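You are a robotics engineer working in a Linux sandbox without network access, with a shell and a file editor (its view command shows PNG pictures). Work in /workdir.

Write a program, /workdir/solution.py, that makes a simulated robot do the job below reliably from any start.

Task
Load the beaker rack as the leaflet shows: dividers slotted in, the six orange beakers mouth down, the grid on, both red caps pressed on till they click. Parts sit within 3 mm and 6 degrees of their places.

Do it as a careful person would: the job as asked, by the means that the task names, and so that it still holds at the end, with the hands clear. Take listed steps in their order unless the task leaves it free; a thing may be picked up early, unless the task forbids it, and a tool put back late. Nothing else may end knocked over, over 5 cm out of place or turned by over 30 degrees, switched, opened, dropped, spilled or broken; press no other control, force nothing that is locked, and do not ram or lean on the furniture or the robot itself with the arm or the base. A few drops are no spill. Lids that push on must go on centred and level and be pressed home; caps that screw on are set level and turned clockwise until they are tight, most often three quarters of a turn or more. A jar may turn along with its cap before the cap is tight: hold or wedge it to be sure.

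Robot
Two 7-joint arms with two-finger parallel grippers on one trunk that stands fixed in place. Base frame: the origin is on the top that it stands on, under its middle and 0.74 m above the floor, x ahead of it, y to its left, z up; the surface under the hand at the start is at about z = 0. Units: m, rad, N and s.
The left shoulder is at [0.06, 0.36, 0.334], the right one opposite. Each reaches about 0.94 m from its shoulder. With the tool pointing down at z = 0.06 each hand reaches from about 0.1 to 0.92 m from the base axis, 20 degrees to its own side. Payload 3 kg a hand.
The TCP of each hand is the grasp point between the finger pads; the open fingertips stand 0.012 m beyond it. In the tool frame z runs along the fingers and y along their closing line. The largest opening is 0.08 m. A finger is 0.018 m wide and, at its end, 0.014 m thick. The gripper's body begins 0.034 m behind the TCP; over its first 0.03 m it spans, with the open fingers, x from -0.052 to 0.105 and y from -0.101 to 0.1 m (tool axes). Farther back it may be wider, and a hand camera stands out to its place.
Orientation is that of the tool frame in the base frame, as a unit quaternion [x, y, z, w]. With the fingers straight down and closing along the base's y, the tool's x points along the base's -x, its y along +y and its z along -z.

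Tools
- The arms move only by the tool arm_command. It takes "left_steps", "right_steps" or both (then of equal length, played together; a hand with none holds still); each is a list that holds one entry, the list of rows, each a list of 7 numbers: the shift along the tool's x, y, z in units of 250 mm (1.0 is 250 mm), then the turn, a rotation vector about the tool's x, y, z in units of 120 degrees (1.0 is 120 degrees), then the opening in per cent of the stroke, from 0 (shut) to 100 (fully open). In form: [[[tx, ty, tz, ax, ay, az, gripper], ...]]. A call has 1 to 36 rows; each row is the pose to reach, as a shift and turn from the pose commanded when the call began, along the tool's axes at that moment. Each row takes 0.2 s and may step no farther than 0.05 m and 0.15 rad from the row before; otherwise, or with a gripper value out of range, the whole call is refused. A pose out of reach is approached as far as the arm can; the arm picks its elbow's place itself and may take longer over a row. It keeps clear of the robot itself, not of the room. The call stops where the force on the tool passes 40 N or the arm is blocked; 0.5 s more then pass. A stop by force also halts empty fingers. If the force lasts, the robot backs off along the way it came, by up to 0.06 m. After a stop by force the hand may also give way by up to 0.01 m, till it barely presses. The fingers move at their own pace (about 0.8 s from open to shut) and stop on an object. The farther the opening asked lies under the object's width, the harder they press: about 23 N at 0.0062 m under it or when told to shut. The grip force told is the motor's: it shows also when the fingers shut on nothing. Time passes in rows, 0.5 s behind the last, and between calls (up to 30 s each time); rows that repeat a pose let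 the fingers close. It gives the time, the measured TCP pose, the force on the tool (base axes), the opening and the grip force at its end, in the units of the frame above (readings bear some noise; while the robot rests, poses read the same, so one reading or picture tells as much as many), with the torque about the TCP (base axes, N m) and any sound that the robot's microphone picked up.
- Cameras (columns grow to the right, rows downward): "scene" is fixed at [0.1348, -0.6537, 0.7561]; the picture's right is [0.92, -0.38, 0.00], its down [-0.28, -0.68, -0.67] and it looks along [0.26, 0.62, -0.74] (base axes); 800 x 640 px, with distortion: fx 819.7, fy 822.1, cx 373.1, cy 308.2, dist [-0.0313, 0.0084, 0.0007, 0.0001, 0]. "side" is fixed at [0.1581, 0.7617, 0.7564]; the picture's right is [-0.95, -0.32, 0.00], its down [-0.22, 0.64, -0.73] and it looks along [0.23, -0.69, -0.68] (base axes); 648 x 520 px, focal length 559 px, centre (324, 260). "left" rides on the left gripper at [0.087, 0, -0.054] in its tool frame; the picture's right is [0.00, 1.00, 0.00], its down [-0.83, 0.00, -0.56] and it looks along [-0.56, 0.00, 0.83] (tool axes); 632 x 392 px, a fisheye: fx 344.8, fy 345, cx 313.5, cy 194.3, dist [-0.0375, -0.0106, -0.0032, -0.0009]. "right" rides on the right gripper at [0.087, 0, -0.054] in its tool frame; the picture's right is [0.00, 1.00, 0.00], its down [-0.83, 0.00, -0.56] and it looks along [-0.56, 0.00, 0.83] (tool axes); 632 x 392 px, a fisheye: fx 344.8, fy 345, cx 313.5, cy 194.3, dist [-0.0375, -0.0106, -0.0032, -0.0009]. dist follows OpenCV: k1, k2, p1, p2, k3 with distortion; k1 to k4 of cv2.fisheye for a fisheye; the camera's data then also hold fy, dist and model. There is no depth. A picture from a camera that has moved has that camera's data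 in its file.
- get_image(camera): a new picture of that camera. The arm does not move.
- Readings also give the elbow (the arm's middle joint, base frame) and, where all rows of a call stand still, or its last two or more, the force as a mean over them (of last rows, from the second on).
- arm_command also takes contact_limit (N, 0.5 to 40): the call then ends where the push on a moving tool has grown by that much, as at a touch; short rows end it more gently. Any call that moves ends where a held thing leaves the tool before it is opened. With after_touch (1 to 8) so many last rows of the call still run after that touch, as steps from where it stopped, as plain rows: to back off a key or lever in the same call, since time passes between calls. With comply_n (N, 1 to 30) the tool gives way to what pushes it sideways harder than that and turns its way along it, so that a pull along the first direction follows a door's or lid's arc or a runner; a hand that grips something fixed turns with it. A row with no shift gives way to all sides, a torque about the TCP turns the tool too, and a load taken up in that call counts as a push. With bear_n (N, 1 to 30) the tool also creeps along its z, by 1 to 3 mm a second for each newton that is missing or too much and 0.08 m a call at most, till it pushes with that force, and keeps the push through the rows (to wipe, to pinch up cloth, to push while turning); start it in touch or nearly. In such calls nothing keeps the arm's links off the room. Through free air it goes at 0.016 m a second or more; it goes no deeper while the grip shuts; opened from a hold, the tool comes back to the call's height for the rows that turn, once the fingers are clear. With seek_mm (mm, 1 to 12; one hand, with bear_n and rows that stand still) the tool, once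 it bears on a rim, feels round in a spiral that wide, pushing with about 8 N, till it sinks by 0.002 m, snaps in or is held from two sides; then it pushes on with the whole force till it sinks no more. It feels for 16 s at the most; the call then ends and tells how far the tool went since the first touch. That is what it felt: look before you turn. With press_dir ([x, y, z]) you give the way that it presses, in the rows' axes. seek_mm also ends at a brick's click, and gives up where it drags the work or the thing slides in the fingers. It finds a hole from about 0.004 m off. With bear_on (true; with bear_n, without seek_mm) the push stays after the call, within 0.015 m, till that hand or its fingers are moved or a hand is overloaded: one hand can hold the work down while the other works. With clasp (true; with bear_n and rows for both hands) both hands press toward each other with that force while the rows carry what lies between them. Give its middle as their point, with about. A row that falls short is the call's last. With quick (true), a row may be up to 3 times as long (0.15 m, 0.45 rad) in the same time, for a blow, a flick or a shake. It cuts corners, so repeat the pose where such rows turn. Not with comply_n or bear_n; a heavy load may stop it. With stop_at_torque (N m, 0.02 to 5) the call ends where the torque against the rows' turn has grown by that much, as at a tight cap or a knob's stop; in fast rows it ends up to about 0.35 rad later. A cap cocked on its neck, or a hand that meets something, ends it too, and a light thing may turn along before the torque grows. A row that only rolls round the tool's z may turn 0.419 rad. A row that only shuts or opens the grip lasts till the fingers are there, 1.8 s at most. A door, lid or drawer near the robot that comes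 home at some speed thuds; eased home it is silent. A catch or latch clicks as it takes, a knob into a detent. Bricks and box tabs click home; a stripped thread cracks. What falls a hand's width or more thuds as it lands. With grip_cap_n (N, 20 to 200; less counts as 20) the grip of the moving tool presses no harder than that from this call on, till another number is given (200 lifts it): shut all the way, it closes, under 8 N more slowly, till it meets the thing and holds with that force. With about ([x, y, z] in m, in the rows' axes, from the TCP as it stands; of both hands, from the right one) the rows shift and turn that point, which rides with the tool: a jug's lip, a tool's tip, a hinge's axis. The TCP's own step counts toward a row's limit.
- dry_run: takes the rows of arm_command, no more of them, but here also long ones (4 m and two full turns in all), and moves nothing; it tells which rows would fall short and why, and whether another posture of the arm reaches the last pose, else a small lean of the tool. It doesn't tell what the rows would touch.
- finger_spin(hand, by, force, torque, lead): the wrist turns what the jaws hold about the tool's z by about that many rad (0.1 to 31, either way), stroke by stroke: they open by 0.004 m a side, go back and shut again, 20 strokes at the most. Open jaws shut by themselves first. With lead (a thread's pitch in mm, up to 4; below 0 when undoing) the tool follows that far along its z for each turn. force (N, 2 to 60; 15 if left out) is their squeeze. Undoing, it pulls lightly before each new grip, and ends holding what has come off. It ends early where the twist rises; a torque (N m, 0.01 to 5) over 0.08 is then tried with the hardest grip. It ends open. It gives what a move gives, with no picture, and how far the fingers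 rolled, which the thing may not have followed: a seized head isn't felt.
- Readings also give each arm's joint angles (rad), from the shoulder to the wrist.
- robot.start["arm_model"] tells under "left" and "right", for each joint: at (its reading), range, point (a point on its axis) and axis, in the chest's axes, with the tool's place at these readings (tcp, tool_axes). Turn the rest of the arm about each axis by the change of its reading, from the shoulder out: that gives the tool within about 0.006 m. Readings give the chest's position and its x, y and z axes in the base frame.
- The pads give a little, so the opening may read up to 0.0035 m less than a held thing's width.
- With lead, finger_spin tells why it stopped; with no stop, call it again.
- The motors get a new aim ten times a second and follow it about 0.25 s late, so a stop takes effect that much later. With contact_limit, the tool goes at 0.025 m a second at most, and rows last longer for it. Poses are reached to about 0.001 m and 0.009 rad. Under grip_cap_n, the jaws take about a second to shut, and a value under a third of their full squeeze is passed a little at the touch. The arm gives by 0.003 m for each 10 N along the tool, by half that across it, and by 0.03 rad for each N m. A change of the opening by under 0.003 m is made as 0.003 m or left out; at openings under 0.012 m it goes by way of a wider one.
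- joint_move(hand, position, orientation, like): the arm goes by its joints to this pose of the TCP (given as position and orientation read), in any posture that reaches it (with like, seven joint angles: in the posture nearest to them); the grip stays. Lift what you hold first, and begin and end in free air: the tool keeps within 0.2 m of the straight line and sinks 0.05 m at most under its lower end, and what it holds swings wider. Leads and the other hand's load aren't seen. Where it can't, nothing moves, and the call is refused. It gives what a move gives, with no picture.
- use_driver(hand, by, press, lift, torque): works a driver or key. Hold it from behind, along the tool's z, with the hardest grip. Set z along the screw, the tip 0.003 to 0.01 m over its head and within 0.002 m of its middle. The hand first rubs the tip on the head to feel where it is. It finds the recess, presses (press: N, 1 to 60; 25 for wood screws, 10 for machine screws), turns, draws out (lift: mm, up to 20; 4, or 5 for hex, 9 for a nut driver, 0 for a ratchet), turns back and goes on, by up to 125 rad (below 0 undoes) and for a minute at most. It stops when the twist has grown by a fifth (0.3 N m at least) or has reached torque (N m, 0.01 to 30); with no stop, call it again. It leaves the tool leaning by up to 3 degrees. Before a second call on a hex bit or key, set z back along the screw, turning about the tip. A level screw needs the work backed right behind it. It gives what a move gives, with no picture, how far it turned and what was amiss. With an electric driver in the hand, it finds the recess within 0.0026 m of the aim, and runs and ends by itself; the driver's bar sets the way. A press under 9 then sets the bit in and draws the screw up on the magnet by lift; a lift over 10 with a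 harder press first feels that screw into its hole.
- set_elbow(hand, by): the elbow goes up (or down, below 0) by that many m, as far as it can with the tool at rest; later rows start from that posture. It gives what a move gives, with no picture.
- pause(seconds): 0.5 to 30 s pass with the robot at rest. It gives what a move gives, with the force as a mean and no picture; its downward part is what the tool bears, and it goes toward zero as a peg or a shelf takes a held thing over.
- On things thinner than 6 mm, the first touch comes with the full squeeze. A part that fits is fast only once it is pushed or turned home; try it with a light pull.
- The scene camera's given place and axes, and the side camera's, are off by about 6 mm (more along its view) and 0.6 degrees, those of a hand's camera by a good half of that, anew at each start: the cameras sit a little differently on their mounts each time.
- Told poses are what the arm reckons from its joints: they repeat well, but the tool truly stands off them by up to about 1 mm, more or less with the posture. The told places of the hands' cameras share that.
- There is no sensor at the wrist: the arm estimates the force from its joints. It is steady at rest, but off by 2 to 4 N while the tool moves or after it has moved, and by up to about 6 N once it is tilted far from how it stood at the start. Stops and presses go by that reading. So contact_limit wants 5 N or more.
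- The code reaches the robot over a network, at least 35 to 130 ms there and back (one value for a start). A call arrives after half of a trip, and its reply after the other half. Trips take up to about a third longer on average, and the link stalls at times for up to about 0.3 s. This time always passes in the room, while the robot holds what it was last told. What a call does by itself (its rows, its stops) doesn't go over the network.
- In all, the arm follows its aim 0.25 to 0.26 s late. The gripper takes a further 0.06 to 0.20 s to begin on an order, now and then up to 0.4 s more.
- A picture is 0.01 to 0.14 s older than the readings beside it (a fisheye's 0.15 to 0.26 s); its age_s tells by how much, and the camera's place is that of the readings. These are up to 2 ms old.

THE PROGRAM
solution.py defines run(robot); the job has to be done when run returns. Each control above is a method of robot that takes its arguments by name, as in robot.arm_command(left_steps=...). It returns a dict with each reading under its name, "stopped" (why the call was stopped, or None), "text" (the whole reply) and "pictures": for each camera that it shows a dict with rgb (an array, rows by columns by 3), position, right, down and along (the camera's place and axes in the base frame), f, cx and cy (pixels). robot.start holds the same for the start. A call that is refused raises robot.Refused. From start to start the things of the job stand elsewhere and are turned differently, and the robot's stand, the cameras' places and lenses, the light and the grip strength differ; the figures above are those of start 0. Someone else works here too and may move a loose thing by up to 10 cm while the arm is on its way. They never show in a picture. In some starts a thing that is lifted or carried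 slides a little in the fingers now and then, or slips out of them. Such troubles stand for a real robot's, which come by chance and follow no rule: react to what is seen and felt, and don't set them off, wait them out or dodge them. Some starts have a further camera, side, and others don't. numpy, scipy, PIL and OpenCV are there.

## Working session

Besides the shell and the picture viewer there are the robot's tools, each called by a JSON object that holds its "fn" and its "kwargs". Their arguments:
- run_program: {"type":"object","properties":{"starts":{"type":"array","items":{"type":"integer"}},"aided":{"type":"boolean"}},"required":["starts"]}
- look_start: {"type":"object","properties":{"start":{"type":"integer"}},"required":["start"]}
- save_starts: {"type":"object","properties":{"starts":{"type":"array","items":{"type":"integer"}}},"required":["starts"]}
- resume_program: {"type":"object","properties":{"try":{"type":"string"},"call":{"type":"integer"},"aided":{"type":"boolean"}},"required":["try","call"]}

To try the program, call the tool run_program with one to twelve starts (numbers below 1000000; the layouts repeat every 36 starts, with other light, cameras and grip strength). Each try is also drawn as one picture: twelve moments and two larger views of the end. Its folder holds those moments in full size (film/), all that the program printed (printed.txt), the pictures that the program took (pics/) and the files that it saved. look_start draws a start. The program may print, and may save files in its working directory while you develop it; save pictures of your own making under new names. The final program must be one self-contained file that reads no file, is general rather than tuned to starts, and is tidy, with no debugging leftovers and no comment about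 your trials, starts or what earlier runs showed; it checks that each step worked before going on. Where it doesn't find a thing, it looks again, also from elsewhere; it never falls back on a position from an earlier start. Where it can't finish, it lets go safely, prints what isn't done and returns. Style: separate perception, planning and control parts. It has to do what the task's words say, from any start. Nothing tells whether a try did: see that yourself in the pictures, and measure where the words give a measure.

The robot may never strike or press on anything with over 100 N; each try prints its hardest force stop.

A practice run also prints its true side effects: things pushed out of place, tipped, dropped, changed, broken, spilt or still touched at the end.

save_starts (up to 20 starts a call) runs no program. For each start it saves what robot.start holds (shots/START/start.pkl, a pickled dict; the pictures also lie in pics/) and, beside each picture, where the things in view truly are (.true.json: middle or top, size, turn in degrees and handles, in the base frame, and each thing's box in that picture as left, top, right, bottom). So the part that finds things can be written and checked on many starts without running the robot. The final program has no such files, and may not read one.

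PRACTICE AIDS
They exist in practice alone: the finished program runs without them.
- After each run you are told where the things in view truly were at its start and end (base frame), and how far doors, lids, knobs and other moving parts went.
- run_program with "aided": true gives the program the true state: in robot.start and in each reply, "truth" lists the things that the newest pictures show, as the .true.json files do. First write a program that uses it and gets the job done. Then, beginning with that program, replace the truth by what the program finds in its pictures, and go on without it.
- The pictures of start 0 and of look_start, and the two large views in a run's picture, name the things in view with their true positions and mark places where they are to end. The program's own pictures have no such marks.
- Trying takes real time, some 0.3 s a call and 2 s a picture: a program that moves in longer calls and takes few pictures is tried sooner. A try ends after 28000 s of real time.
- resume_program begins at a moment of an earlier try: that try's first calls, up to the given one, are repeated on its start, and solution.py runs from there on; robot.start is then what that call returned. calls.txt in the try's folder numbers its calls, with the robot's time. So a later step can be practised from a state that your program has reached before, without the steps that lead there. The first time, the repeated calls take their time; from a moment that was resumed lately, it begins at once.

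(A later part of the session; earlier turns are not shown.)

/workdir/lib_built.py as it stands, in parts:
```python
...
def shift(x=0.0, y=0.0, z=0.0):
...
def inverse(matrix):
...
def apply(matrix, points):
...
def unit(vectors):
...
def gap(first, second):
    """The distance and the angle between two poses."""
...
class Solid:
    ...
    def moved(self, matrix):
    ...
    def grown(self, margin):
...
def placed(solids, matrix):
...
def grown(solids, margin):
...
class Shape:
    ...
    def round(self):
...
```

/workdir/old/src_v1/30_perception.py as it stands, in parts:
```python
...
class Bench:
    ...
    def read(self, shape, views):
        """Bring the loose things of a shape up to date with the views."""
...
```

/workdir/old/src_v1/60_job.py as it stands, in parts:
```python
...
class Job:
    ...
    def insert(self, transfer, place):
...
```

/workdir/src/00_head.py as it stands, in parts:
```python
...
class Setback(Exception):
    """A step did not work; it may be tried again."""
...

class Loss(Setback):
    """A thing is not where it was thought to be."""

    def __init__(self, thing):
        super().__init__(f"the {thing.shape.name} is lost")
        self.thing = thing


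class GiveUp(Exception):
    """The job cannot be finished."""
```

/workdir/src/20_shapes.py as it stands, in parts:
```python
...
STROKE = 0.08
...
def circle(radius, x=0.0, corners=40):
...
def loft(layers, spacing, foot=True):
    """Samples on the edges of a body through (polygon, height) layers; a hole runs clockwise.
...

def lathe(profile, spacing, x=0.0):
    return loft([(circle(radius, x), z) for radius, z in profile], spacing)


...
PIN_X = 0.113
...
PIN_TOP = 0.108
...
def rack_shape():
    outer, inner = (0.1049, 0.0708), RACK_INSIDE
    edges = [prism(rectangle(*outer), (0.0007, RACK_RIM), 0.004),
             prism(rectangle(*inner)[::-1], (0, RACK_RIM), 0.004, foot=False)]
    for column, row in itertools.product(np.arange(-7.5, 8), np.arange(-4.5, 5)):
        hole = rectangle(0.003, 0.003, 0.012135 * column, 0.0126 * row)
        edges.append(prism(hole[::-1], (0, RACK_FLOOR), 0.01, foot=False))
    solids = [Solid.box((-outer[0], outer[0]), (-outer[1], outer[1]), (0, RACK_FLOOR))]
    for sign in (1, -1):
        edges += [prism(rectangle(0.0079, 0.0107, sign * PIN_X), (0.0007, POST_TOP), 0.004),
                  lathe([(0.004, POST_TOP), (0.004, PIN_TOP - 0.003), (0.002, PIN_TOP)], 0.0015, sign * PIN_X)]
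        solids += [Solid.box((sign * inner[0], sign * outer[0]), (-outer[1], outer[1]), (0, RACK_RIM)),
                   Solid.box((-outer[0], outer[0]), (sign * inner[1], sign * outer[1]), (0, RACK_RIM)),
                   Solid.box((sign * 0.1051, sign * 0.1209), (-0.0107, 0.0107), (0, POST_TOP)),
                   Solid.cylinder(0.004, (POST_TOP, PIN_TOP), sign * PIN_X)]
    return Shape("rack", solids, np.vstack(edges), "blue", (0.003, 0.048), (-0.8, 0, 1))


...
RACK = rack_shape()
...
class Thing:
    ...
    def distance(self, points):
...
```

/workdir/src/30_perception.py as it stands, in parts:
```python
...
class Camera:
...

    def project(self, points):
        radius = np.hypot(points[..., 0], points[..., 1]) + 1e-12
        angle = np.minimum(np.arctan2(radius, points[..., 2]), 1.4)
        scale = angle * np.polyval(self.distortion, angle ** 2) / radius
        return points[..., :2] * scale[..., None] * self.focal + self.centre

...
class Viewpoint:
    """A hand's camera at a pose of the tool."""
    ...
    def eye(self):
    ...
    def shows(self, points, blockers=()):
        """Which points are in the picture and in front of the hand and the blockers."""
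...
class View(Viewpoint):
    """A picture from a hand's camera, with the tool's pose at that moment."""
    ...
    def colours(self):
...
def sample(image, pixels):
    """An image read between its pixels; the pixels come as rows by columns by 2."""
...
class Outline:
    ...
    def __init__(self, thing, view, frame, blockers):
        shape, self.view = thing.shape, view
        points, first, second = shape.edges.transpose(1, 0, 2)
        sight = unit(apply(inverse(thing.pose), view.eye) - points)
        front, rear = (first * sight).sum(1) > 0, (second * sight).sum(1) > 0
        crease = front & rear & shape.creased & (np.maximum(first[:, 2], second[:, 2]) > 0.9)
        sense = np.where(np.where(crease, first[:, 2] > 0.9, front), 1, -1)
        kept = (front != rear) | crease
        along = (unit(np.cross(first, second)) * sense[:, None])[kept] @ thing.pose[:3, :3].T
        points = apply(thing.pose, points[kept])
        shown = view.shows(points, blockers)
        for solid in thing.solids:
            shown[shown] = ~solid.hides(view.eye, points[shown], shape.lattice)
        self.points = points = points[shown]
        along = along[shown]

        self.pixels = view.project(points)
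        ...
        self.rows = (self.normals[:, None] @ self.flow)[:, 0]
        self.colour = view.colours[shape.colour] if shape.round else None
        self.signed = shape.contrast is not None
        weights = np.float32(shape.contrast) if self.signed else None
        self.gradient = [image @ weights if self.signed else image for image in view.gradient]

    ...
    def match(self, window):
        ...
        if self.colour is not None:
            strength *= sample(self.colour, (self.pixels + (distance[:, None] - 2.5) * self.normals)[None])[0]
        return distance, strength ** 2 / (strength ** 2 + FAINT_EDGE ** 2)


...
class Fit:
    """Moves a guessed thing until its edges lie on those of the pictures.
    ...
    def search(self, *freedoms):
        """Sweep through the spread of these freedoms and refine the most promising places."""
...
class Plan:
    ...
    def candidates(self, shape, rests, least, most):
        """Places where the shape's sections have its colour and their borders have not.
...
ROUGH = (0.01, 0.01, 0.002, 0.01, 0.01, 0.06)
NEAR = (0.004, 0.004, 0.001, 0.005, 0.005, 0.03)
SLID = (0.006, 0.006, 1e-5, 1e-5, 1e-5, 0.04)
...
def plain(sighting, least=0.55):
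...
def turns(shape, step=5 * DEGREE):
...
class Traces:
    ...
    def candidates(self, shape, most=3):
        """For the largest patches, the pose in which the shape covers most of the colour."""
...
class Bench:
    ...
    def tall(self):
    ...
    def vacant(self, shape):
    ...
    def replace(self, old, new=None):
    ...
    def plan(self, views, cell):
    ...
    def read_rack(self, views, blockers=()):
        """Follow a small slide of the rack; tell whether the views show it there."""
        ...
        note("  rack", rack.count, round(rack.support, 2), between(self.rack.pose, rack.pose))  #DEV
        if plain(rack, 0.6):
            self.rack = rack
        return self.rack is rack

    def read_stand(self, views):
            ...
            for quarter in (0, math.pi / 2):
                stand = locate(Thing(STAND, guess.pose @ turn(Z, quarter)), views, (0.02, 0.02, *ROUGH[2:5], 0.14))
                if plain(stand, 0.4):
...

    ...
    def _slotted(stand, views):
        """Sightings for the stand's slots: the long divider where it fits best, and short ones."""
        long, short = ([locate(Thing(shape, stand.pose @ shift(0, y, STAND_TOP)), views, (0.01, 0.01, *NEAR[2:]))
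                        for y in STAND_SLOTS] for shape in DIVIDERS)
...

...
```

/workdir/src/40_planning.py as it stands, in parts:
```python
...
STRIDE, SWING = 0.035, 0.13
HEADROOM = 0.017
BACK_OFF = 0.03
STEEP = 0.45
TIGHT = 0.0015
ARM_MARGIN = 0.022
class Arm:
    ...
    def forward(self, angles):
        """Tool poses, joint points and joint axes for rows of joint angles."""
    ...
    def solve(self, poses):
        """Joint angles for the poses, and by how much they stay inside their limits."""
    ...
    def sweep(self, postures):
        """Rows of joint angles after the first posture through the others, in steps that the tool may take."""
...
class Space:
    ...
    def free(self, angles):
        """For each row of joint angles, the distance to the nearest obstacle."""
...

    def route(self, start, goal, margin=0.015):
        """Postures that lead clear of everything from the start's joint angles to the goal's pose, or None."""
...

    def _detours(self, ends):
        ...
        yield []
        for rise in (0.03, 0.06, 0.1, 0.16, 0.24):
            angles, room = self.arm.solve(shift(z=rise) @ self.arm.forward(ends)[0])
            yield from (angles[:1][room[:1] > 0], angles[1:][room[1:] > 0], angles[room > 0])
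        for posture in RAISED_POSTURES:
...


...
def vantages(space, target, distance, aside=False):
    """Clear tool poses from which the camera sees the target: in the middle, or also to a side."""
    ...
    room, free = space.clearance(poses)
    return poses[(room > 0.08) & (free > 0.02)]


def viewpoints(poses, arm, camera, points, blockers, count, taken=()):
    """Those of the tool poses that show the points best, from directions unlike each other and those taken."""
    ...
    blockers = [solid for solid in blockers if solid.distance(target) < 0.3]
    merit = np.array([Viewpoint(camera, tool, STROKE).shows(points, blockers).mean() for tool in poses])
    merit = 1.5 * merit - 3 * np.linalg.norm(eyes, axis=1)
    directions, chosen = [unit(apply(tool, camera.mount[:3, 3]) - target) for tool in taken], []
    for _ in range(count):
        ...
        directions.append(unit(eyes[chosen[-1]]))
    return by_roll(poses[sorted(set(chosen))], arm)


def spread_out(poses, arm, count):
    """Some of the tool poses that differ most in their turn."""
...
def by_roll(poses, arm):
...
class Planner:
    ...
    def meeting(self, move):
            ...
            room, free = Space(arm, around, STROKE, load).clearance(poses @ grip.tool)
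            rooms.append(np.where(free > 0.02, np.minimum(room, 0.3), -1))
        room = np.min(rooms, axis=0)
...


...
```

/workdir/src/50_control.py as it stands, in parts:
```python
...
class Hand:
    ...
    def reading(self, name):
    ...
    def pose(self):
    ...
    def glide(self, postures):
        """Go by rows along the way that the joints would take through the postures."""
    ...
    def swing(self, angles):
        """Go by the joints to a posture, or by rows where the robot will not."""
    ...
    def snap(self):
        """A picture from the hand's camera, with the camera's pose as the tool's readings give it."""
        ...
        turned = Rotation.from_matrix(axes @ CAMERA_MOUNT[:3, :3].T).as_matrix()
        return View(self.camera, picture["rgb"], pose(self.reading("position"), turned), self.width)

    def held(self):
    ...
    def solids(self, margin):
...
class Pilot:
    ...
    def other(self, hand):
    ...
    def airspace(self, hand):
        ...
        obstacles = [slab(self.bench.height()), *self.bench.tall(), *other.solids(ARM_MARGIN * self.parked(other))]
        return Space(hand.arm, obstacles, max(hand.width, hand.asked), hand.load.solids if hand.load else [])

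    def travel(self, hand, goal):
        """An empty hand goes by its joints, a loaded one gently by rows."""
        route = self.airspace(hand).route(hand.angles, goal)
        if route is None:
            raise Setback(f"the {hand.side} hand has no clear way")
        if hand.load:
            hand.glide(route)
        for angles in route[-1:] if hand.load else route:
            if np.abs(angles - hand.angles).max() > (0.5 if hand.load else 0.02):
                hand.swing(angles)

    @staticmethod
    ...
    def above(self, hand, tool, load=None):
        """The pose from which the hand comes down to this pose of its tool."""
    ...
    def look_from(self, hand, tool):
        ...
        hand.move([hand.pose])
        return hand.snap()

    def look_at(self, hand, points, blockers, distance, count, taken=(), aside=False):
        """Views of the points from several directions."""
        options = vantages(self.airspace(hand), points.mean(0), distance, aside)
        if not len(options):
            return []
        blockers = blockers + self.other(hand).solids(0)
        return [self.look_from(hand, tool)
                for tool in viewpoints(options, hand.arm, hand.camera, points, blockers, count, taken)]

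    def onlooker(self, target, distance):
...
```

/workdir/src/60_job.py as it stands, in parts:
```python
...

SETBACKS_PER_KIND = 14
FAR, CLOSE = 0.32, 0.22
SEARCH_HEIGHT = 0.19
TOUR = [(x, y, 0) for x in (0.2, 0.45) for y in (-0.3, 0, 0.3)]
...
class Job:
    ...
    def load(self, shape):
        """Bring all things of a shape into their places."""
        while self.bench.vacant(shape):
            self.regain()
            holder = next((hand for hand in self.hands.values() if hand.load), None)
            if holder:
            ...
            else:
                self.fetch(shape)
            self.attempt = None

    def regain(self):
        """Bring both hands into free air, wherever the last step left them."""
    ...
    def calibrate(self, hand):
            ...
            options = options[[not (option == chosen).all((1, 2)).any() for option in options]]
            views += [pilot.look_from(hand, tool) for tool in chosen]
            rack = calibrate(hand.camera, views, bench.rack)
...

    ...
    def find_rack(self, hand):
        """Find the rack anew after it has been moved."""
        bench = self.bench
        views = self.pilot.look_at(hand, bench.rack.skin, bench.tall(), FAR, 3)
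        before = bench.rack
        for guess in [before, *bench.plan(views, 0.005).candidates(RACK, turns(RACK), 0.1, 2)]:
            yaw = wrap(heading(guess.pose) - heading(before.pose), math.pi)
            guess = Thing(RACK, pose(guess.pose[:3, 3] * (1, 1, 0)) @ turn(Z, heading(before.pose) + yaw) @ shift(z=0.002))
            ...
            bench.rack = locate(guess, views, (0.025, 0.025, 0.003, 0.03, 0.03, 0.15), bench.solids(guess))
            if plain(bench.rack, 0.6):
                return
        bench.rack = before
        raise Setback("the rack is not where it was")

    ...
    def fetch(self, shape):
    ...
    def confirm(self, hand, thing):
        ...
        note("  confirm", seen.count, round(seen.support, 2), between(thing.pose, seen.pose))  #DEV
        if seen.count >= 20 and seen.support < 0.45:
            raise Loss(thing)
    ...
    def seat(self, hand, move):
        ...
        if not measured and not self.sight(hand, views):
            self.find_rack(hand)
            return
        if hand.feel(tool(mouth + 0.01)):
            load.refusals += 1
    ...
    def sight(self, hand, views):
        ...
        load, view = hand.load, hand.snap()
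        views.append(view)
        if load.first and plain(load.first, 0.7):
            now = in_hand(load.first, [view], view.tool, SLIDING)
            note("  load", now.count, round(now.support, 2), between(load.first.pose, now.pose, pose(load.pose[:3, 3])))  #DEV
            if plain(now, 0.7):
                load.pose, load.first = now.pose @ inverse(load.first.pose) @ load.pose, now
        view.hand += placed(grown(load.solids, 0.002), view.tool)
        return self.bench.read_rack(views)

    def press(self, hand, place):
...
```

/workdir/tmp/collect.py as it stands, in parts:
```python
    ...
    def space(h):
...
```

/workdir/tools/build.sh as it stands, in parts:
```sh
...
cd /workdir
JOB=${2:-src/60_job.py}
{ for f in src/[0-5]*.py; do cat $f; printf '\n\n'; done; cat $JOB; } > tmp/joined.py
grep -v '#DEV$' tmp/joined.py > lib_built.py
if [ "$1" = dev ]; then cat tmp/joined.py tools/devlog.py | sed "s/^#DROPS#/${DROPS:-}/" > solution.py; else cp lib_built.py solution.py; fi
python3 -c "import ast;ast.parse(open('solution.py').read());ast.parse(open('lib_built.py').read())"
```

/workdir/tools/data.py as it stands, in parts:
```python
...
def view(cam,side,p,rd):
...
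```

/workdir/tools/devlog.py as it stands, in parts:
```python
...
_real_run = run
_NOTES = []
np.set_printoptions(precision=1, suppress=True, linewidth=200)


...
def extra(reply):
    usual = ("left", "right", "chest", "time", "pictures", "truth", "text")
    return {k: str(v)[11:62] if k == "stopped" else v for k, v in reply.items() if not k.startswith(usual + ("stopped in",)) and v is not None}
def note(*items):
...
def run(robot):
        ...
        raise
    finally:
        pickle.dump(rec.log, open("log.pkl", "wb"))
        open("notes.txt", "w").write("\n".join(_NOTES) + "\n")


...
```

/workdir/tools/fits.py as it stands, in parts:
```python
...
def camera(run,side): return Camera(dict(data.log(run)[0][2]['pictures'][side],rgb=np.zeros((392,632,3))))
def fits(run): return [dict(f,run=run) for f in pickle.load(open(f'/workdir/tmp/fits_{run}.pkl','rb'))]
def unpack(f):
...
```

View /workdir/tmp/a.png

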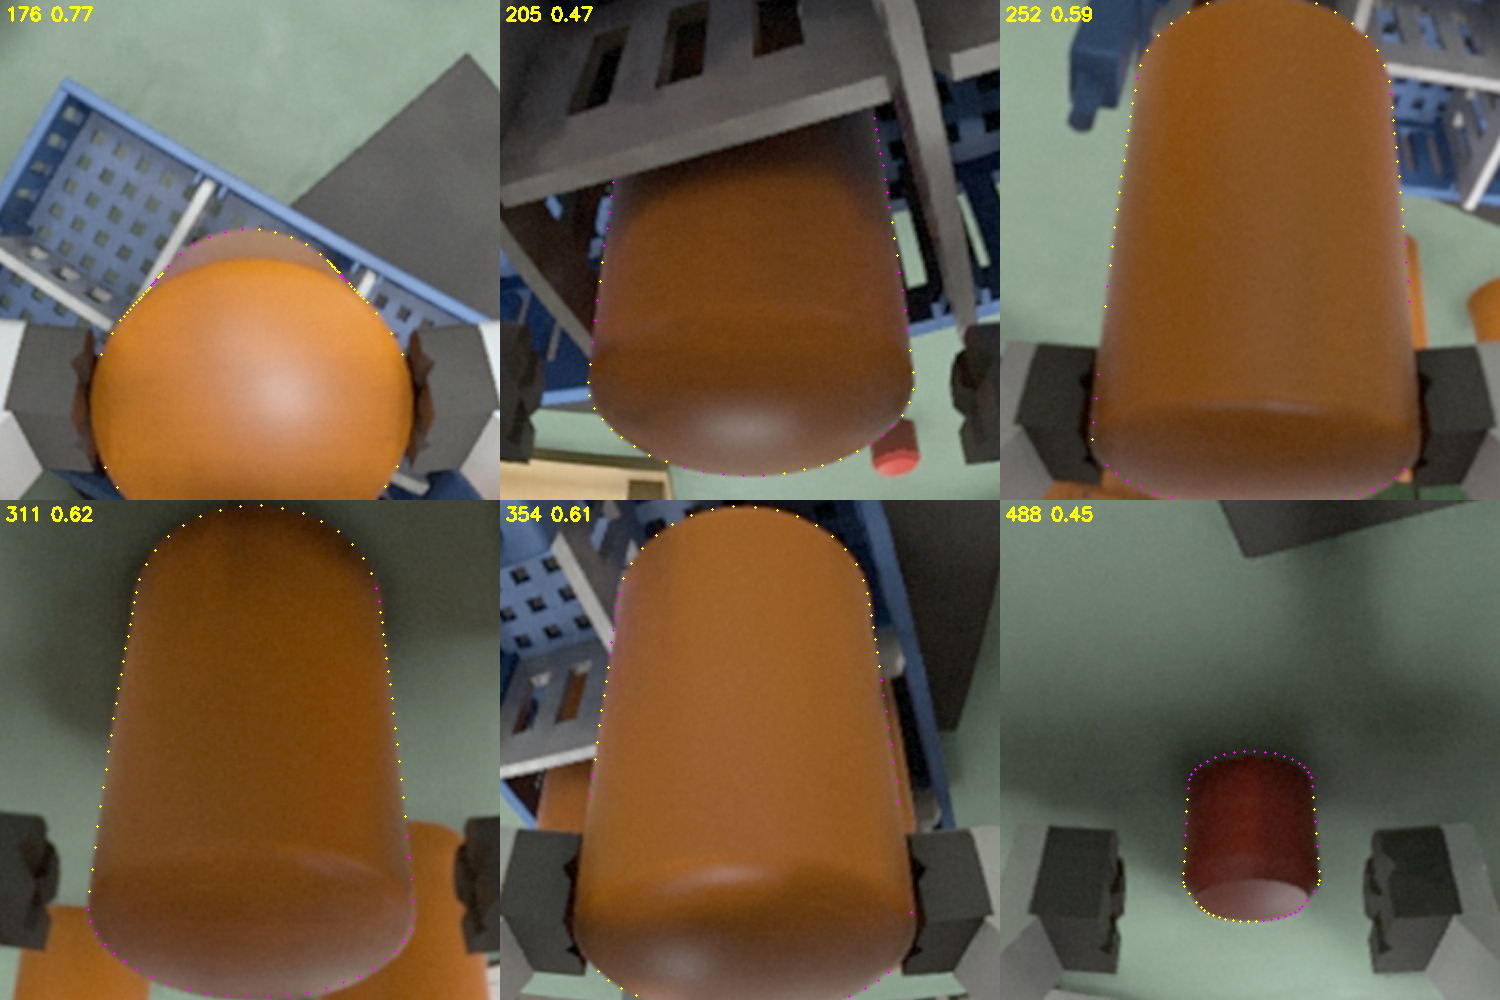

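```bash
cd /workdir; python3 - <<'E'
def edit(p,*pairs):
    s=open(p).read()
    for a,b in pairs:
        assert s.count(a)==1,(p,a,s.count(a))
        s=s.replace(a,b)
    open(p,'w').write(s)
edit('src/20_shapes.py',
('''def lathe(profile, spacing, x=0.0):
    return loft([(circle(radius, x), z) for radius, z in profile], spacing)''',
'''def lathe(profile, spacing, x=0.0, corners=40):
    return loft([(circle(radius, x, corners), z) for radius, z in profile], spacing)'''),
('(0.002, PIN_TOP)], 0.0015, sign * PIN_X)]','(0.002, PIN_TOP)], 0.002, sign * PIN_X, 10)]'))
edit('src/30_perception.py',
('''        self.colour = view.colours[shape.colour] if shape.round else None
''','''        self.colour = view.colours[shape.colour] if shape.round else None
        self.sheen = 0.004 * np.linalg.norm(self.rows[:, :3], axis=1)   # how far in from its rim a round thing may glare
'''),
('''            strength *= sample(self.colour, (self.pixels + (distance[:, None] - 2.5) * self.normals)[None])[0]
''','''            inward = distance - np.maximum(2.5, np.outer((0, 0.5, 1), self.sheen))
            strength *= sample(self.colour, self.pixels + inward[..., None] * self.normals).max(0)
'''),
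('''        if plain(rack, 0.6):
            self.rack = rack
''','''        steady = np.all(np.less(gap(rack.pose, self.rack.pose), (0.001, 0.01)))
        if rack.count >= 100 and rack.support >= (0.45 if steady else 0.6):
            self.rack = rack
'''),
('(0.02, 0.02, *ROUGH[2:5], 0.14))','(0.02, 0.02, *SLID[2:5], 0.14))'),
('views, (0.01, 0.01, *NEAR[2:]))','views, (0.01, 0.01, *SLID[2:]))'),
)
edit('src/40_planning.py',
('HEADROOM = 0.017\n','HEADROOM = 0.034\nSWING_MARGIN, GLIDE_MARGIN = 0.03, 0.012\n'),
('def route(self, start, goal, margin=0.015):','def route(self, start, goal, margin):'),
('''        for rise in (0.03, 0.06, 0.1, 0.16, 0.24):
            angles, room = self.arm.solve(shift(z=rise) @ self.arm.forward(ends)[0])
''','''        tools = self.arm.forward(ends)[0]
        inward = unit((HUB - tools[:, :3, 3]) * (1, 1, 0))
        for rise, aside in ((0.03, 0), (0.06, 0), (0.03, 0.06), (0.1, 0), (0.06, 0.12), (0.16, 0), (0.12, 0.2), (0.24, 0)):
            angles, room = self.arm.solve([pose(rise * Z + aside * way) @ tool for way, tool in zip(inward, tools)])
'''),
('BACK_OFF = 0.03\n','BACK_OFF = 0.03\nHUB = np.array([0.36, 0, 0])\n'),
('(free > 0.02)]\n','(free > HEADROOM)]\n'),
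('''    merit = np.array([Viewpoint(camera, tool, STROKE).shows(points, blockers).mean() for tool in poses])
    merit = 1.5 * merit - 3 * np.linalg.norm(eyes, axis=1)
''','''    shown = np.array([Viewpoint(camera, tool, STROKE).shows(points, blockers).mean() for tool in poses])
    area = np.linalg.det(scatter := np.cov(points.T)) * (unit(eyes) @ np.linalg.inv(scatter) * unit(eyes)).sum(1)
    merit = 1.5 * shown - 3 * np.linalg.norm(eyes, axis=1) + 0.2 * np.log(area)
'''),
('np.where(free > 0.02, np.minimum(room, 0.3), -1)','np.where(free > SWING_MARGIN, np.minimum(room, 0.3), -1)'),
)
edit('src/50_control.py',
('''        route = self.airspace(hand).route(hand.angles, goal)
        if route is None:
            raise Setback(f"the {hand.side} hand has no clear way")
        if hand.load:
            hand.glide(route)
        for angles in route[-1:] if hand.load else route:
            if np.abs(angles - hand.angles).max() > (0.5 if hand.load else 0.02):
                hand.swing(angles)
''','''        space = self.airspace(hand)
        route = space.route(hand.angles, goal, SWING_MARGIN) or space.route(hand.angles, goal, GLIDE_MARGIN)
        if route is None:
            raise Impasse(f"the {hand.side} hand has no clear way")
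        for leg in [route] if hand.load else [[angles] for angles in route]:
            gently = hand.load or space.free(hand.arm.sweep([hand.angles, *leg])).min() < SWING_MARGIN - 0.003
            if gently:
                hand.glide(leg)
            if np.abs(leg[-1] - hand.angles).max() > (0.5 if gently else 0.02):
                hand.swing(leg[-1])
'''),
('"""An empty hand goes by its joints, a loaded one gently by rows."""','"""Go by the joints, which is quick but strays a little; with a load or in a tight spot by rows."""'),
('''        blockers = blockers + self.other(hand).solids(0)
        return [self.look_from(hand, tool)
                for tool in viewpoints(options, hand.arm, hand.camera, points, blockers, count, taken)]
''','''        blockers = blockers + self.other(hand).solids(0)
        return self.tour(hand, viewpoints(options, hand.arm, hand.camera, points, blockers, count, taken))
'''),
('''    def look_at(self''','''    def tour(self, hand, tools):
        """Views from those of the tool poses to which there is a clear way."""
        views = []
        for tool in tools:
            with contextlib.suppress(Impasse):
                views.append(self.look_from(hand, tool))
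        return views

    def look_at(self'''),
)
edit('src/00_head.py',('''class Loss(Setback):''','''class Impasse(Setback):
    """An arm has no clear way to where it should go."""


class Loss(Setback):'''))
edit('src/60_job.py',
('views += [pilot.look_from(hand, tool) for tool in chosen]','views += pilot.tour(hand, chosen)'),
('SETBACKS_PER_KIND = 14\n','SETBACKS_PER_KIND = 14\nSTEPS_PER_KIND = 40\n'),
('''        while self.bench.vacant(shape):
            self.regain()
''','''        for _ in range(STEPS_PER_KIND):
            if not self.bench.vacant(shape):
                return
            self.regain()
'''),
('''                self.fetch(shape)
            self.attempt = None
''','''                self.fetch(shape)
            self.attempt = None
        raise GiveUp(f"there is no getting on with the {shape.name}")
'''),
('''        """Find the rack anew after it has been moved."""
        bench = self.bench
        views = self.pilot.look_at(hand, bench.rack.skin, bench.tall(), FAR, 3)
        before = bench.rack
        for guess in [before, *bench.plan(views, 0.005).candidates(RACK, turns(RACK), 0.1, 2)]:
''','''        """Look at the rack from several sides; tell whether it has been moved more than a little."""
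        bench = self.bench
        views = self.pilot.look_at(hand, bench.rack.skin, bench.tall(), FAR, 3)
        if bench.read_rack(views):
            return False
        before = bench.rack
        for guess in [before, *bench.plan(views, 0.005).candidates(RACK, turns(RACK), 0.1, 2)]:
'''),
('''            if plain(bench.rack, 0.6):
                return
''','''            if plain(bench.rack):
                return True
'''),
('seen.support < 0.45:','seen.support < 0.3:'),
('''            self.find_rack(hand)
            return
        if hand.feel''','''            if self.find_rack(hand):
                return
            pilot.travel(hand, pilot.above(hand, tool(0)))
        if hand.feel'''),
('if load.first and plain(load.first, 0.7):','if load.first and plain(load.first):'),
('            if plain(now, 0.7):\n','            if plain(now):\n'),
('''        view.hand += placed(grown(load.solids, 0.002), view.tool)
''',''),
)
edit('src/50_control.py',
('''        return View(self.camera, picture["rgb"], pose(self.reading("position"), turned), self.width)
''','''        view = View(self.camera, picture["rgb"], pose(self.reading("position"), turned), self.width)
        view.load = placed(grown(self.load.solids, 0.002), view.tool) if self.load else []
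        return view
'''))
E
grep -n "self.hand\b\|view.hand\|\.hand\b" src/*.py
```

```text
src/30_perception.py:53:        self.hand = placed(grown(BODY_SOLIDS[:1], 0.003) + grown(finger_solids(opening), 0.0015), tool)
src/30_perception.py:69:        for solid in [*self.hand, *blockers]:
src/30_perception.py:87:        return np.float32((self.depth([*self.hand, *blockers]) > 1) & self.camera.usable)
```

```bash
cd /workdir; cat > tools/ed.py <<'E'
def edit(p,*pairs):
    p='/workdir/'+p; s=open(p).read()
    for a,b in pairs:
        assert s.count(a)==1,(p,a,s.count(a))
        s=s.replace(a,b)
    open(p,'w').write(s)
def between(p,first,last,new):
    """Replace from the start of `first` up to the start of `last`."""
    p='/workdir/'+p; s=open(p).read()
    assert s.count(first)==1,(first,s.count(first)); a=s.index(first); b=s.index(last,a+1)
    open(p,'w').write(s[:a]+new+s[b:])
E
python3 - <<'E'
import sys; sys.path.insert(0,'tools')
from ed import *
edit('src/50_control.py',
('''        view = View(self.camera, picture["rgb"], pose(self.reading("position"), turned), self.width)
        view.load = placed(grown(self.load.solids, 0.002), view.tool) if self.load else []
        return view
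''','''        return View(self.camera, picture["rgb"], pose(self.reading("position"), turned), self.width)

    @property
    def cargo(self):
        """The solids of the load in the tool frame."""
        return self.load.solids if self.load else []
'''),
('max(hand.width, hand.asked), hand.load.solids if hand.load else [])','max(hand.width, hand.asked), hand.cargo)'),
('''        return hand.snap()
''','''        return hand.snap().past(hand.cargo)
'''),
('''        options = vantages(self.airspace(hand), points.mean(0), distance, aside)
''','''        space = self.airspace(hand)
        options = vantages(space, points.mean(0), distance, aside or bool(hand.load))
'''),
('viewpoints(options, hand.arm, hand.camera,','viewpoints(options, space, hand.camera,'),
)
edit('src/30_perception.py',
('''    def project(self, points):
        return self.camera.project(apply(inverse(self.pose), points))
''','''    def past(self, cargo):
        """Take into account what the hand holds, given in the tool frame."""
        self.hand += placed(grown(cargo, 0.002), self.tool)
        return self

    def project(self, points):
        return self.camera.project(apply(inverse(self.pose), points))
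'''))
edit('src/40_planning.py',
('def viewpoints(poses, arm, camera,','def viewpoints(poses, space, camera,'),
('Viewpoint(camera, tool, STROKE).shows(points, blockers).mean() for tool in poses])','Viewpoint(camera, tool, space.opening).past(space.load).shows(points, blockers).mean()\n                      for tool in poses])'),
('''    return by_roll(poses[sorted(set(chosen))], arm)


def spread_out''','''    return by_roll(poses[sorted(set(chosen))], space.arm)


def spread_out'''),
('    area = np.linalg.det(scatter := np.cov(points.T)) * (unit(eyes) @ np.linalg.inv(scatter) * unit(eyes)).sum(1)\n',
 '    broadside = (unit(eyes) @ np.linalg.inv(np.cov(points.T) + 1e-5 * np.eye(3)) * unit(eyes)).sum(1)\n'),
('0.2 * np.log(area)','0.2 * np.log(broadside)'))
edit('src/60_job.py',('        views.append(view)\n        if load.first','        if load.first'),
('        return self.bench.read_rack(views)\n','        views.append(view.past(hand.cargo))\n        return self.bench.read_rack(views)\n'))
edit('tools/devlog.py',
('usual = ("left", "right", "chest", "time", "pictures", "truth", "text")','usual = ("left", "right", "chest", "time", "pictures", "truth", "text", "stops so far")'),
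('''    finally:
''','''    finally:
        import time
        note("wall %.0f cpu %.0f" % (time.time() - _T0, time.process_time()))
'''),
('_NOTES = []\n','_NOTES = []\n_T0 = __import__("time").time()\n'))
E
tools/build.sh dev; export OMP_NUM_THREADS=1 OPENBLAS_NUM_THREADS=1
cat > tmp/t.py <<'E'
import sys; sys.path.insert(0,'tools')
from fits import *
import collections
run=sys.argv[1]; R=collections.defaultdict(list)
for f in fits(run):
    kind=f['stack'][1] if f['stack'][0]=='locate' else f['stack'][0]
    if kind in('<genexpr>','<listcomp>','calibrate','read_table','read_stand') or (run.endswith('10') and 240<f['k']<700): continue
    g,V,B=unpack(f); s=Fit(g,V,f['spread'],B,f['frame']).search(*f['freedoms'])
    R[kind,f['shape']].append((f['k'],f['support'],s.support,s.count,1e3*gap(s.pose,f['pose'])[0]))
for k,v in R.items():
    v=np.array(v); w=v[v[:,2].argmin()]; print(k,len(v),'old min/med',v[:,1].min().round(2),np.median(v[:,1]).round(2),'new',v[:,2].min().round(2),np.median(v[:,2]).round(2),'worst',w,'max change mm',v[:,4].max().round(1))
E
(timeout 500 python3 tmp/t.py 019_start6 > tmp/o1.txt 2>&1 &  timeout 500 python3 tmp/t.py 019_start10 > tmp/o2.txt 2>&1; wait); cat tmp/o1.txt tmp/o2.txt;  (timeout 550 python3 tmp/sv.py $(seq 0 17) > tmp/o1.txt 2>&1 & timeout 550 python3 tmp/sv.py $(seq 18 35) > tmp/o2.txt 2>&1; wait); cat tmp/o1.txt tmp/o2.txt | awk '{print $1,$2,$3,$4,$5,$6,$11,$12,$13,$14,$15}' | paste - - 
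```

```text
('fetch', 'long divider') 1 old min/med 0.91 0.91 new 0.91 0.91 worst [ 63.     0.91   0.91 353.     0.  ] max change mm 0.0
('confirm', 'long divider') 2 old min/med 0.94 0.95 new 0.94 0.95 worst [68.    0.94  0.94 52.    0.  ] max change mm 0.0
('read_rack', 'rack') 39 old min/med 0.64 0.8 new 0.67 0.86 worst [469.     0.65   0.67 610.     0.18] max change mm 0.2
('read_seat', 'long divider') 1 old min/med 0.82 0.82 new 0.82 0.82 worst [ 88.     0.82   0.82 706.     0.  ] max change mm 0.0
('fetch', 'short divider') 2 old min/med 0.99 0.99 new 0.99 0.99 worst [130.     0.99   0.99 324.     0.  ] max change mm 0.0
('confirm', 'short divider') 4 old min/med 0.8 0.92 new 0.8 0.92 worst [135.    0.8   0.8 130.    0. ] max change mm 0.0
('read_seat', 'short divider') 3 old min/med 0.76 0.78 new 0.76 0.78 worst [156.     0.76   0.76 485.     0.  ] max change mm 0.0
('fetch', 'beaker') 7 old min/med 0.78 0.99 new 0.85 0.99 worst [200.     0.78   0.85 128.     0.04] max change mm 0.0
('confirm', 'beaker') 14 old min/med 0.47 0.94 new 0.69 0.99 worst [311.     0.62   0.69  78.     0.62] max change mm 0.6
('in_hand', 'beaker') 19 old min/med 0.25 0.73 new 0.37 0.83 worst [207.     0.25   0.37  68.     0.85] max change mm 1.1
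('read_seat', 'beaker') 22 old min/med 0.6 0.77 new 0.66 0.85 worst [267.     0.6    0.66 216.     0.02] max change mm 0.1
('fetch', 'grid') 1 old min/med 0.99 0.99 new 0.99 0.99 worst [409.     0.99   0.99 937.     0.  ] max change mm 0.0
('confirm', 'grid') 2 old min/med 0.98 0.99 new 0.98 0.99 worst [414.     0.98   0.98 327.     0.  ] max change mm 0.0
('in_hand', 'grid') 3 old min/med 0.7 0.7 new 0.7 0.7 worst [419.    0.7   0.7 350.    0. ] max change mm 0.0
('read_seat', 'grid') 1 old min/med 0.92 0.92 new 0.92 0.92 worst [ 434.      0.92    0.92 1266.      0.  ] max change mm 0.0
('fetch', 'cap') 2 old min/med 0.78 0.87 new 0.91 0.94 worst [483.     0.78   0.91 116.     0.04] max change mm 0.0
('confirm', 'cap') 4 old min/med 0.45 0.87 new 0.83 0.96 worst [488.     0.45   0.83  60.     1.74] max change mm 1.7
('in_hand', 'cap') 4 old min/med 0.51 0.78 new 0.72 0.8 worst [455.     0.72   0.72  32.     0.01] max change mm 0.8
('read_seat', 'cap') 3 old min/med 0.9 0.97 new 0.9 0.97 worst [469.    0.9   0.9 172.    0. ] max change mm 0.0
('fetch', 'long divider') 1 old min/med 0.94 0.94 new 0.94 0.94 worst [ 64.     0.94   0.94 348.     0.  ] max change mm 0.0
('confirm', 'long divider') 2 old min/med 0.95 0.96 new 0.95 0.96 worst [67.    0.95  0.95 84.    0.  ] max change mm 0.0
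('read_rack', 'rack') 45 old min/med 0.3 0.74 new 0.42 0.82 worst [195.     0.38   0.42  88.     2.48] max change mm 11.0
('read_seat', 'long divider') 1 old min/med 0.83 0.83 new 0.83 0.83 worst [ 88.     0.83   0.83 638.     0.  ] max change mm 0.0
('fetch', 'short divider') 2 old min/med 0.87 0.92 new 0.87 0.92 worst [127.     0.87   0.87 266.     0.  ] max change mm 0.0
('confirm', 'short divider') 4 old min/med 0.92 0.94 new 0.92 0.94 worst [130.     0.92   0.92  97.     0.  ] max change mm 0.0
('read_seat', 'short divider') 3 old min/med 0.82 0.83 new 0.82 0.83 worst [120.     0.81   0.81 400.     0.  ] max change mm 0.0
('fetch', 'beaker') 6 old min/med 0.94 0.98 new 0.94 0.98 worst [757.     0.94   0.94 151.     0.  ] max change mm 0.0
('confirm', 'beaker') 12 old min/med 0.95 0.99 new 0.95 1.0 worst [762.     0.95   0.95  80.     0.  ] max change mm 0.0
('in_hand', 'beaker') 27 old min/med 0.61 0.96 new 0.62 0.97 worst [902.     0.61   0.62  69.     0.02] max change mm 0.9
('find_rack', 'rack') 12 old min/med 0.13 0.63 new 0.16 0.69 worst [ 926.      0.13    0.16 1592.      0.75] max change mm 1.8
('read_seat', 'beaker') 21 old min/med 0.63 0.7 new 0.7 0.77 worst [783.     0.69   0.7  170.     0.01] max change mm 0.1
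('fetch', 'grid') 1 old min/med 0.99 0.99 new 0.99 0.99 worst [953.     0.99   0.99 942.     0.  ] max change mm 0.0
('confirm', 'grid') 2 old min/med 0.96 0.97 new 0.96 0.97 worst [958.     0.96   0.96 300.     0.  ] max change mm 0.0
('in_hand', 'grid') 3 old min/med 0.88 0.88 new 0.88 0.88 worst [964.     0.88   0.88 318.     0.  ] max change mm 0.0
('read_seat', 'grid') 1 old min/med 0.93 0.93 new 0.93 0.93 worst [ 979.      0.93    0.93 1294.      0.  ] max change mm 0.0
('fetch', 'cap') 2 old min/med 0.91 0.94 new 0.91 0.95 worst [987.     0.91   0.91 116.     0.  ] max change mm 0.0
('confirm', 'cap') 4 old min/med 0.82 0.87 new 0.91 0.94 worst [990.     0.89   0.91  56.     0.01] max change mm 0.1
('in_hand', 'cap') 6 old min/med 0.72 0.9 new 0.75 0.92 worst [1034.      0.72    0.75   32.      0.01] max change mm 0.1
('read_seat', 'cap') 3 old min/med 0.0 0.93 new 0.0 0.93 worst [1050.    0.    0.    0.    0.] max change mm 0.0
0 [0, 0, 0, 0, 0] 0.82 0.82 0.92 1.00 0.99	1 [0, 0, 0, 0, 0] 0.77 0.74 0.65 0.75 0.91
2 [0, 0, 0, 0, 0] 0.80 0.77 0.87 0.99 0.99	3 [0, 0, 0, 0, 0] 0.83 0.80 0.88 0.99 1.00
4 [0, 0, 0, 0, 0] 0.85 0.88 0.85 1.00 0.97	5 [0, 0, 0, 0, 0] 0.83 0.78 0.92 1.00 0.99
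6 [0, 0, 0, 0, 0] 0.79 0.78 0.95 1.00 1.00	7 [0, 0, 0, 0, 0] 0.76 0.76 0.90 1.00 0.96
8 [0, 0, 0, 0, 0] 0.74 0.74 0.92 0.99 0.94	9 [0, 0, 0, 0, 0] 0.81 0.80 0.91 0.99 1.00
10 [0, 0, 0, 0, 0] 0.81 0.87 0.95 1.00 0.93	11 [0, 0, 0, 0, 0] 0.81 0.76 0.88 1.00 1.00
12 [0, 0, 0, 0, 0] 0.75 0.75 0.86 0.97 0.96	13 [0, 0, 0, 0, 0] 0.77 0.76 0.91 1.00 1.00
14 [0, 0, 0, 0, 0] 0.80 0.81 0.67 0.94 0.95	15 [0, 0, 0, 0, 0] 0.84 0.82 0.91 1.00 0.97
16 [0, 0, 0, 0, 0] 0.84 0.75 0.87 1.00 1.00	17 [0, 0, 0, 0, 0] 0.82 0.81 0.93 1.00 0.97
18 [0, 0, 0, 0, 0] 0.80 0.76 0.89 1.00 0.97	19 [0, 0, 0, 0, 0] 0.76 0.80 0.94 1.00 0.95
20 [0, 0, 0, 0, 0] 0.73 0.76 0.93 1.00 0.97	21 [0, 0, 0, 0, 0] 0.78 0.80 0.90 0.99 0.95
22 [0, 0, 0, 0, 0] 0.84 0.81 0.96 1.00 0.98	23 [0, 0, 0, 0, 0] 0.79 0.78 0.71 0.98 0.98
24 [0, 0, 0, 0, 0] 0.80 0.75 0.92 0.99 0.98	25 [0, 0, 0, 0, 0] 0.83 0.81 0.85 1.00 1.00
26 [0, 0, 0, 0, 0] 0.82 0.77 0.91 0.99 0.98	27 [0, 0, 0, 0, 0] 0.80 0.79 0.93 1.00 0.97
28 [0, 0, 0, 0, 0] 0.86 0.79 0.93 1.00 0.99	29 [0, 0, 0, 0, 0] 0.79 0.78 0.88 1.00 0.72
30 [0, 0, 0, 0, 0] 0.78 0.78 0.91 1.00 0.98	31 [0, 0, 0, 0, 0] 0.85 0.80 0.92 1.00 0.99
32 [0, 0, 0, 0, 0] 0.87 0.85 0.90 0.99 1.00	33 [0, 0, 0, 0, 0] 0.76 0.77 0.93 1.00 0.85
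34 [0, 0, 0, 0, 0] 0.84 0.82 0.93 1.00 0.89	35 [0, 0, 0, 0, 0] 0.75 0.75 0.94 0.99 1.00
```

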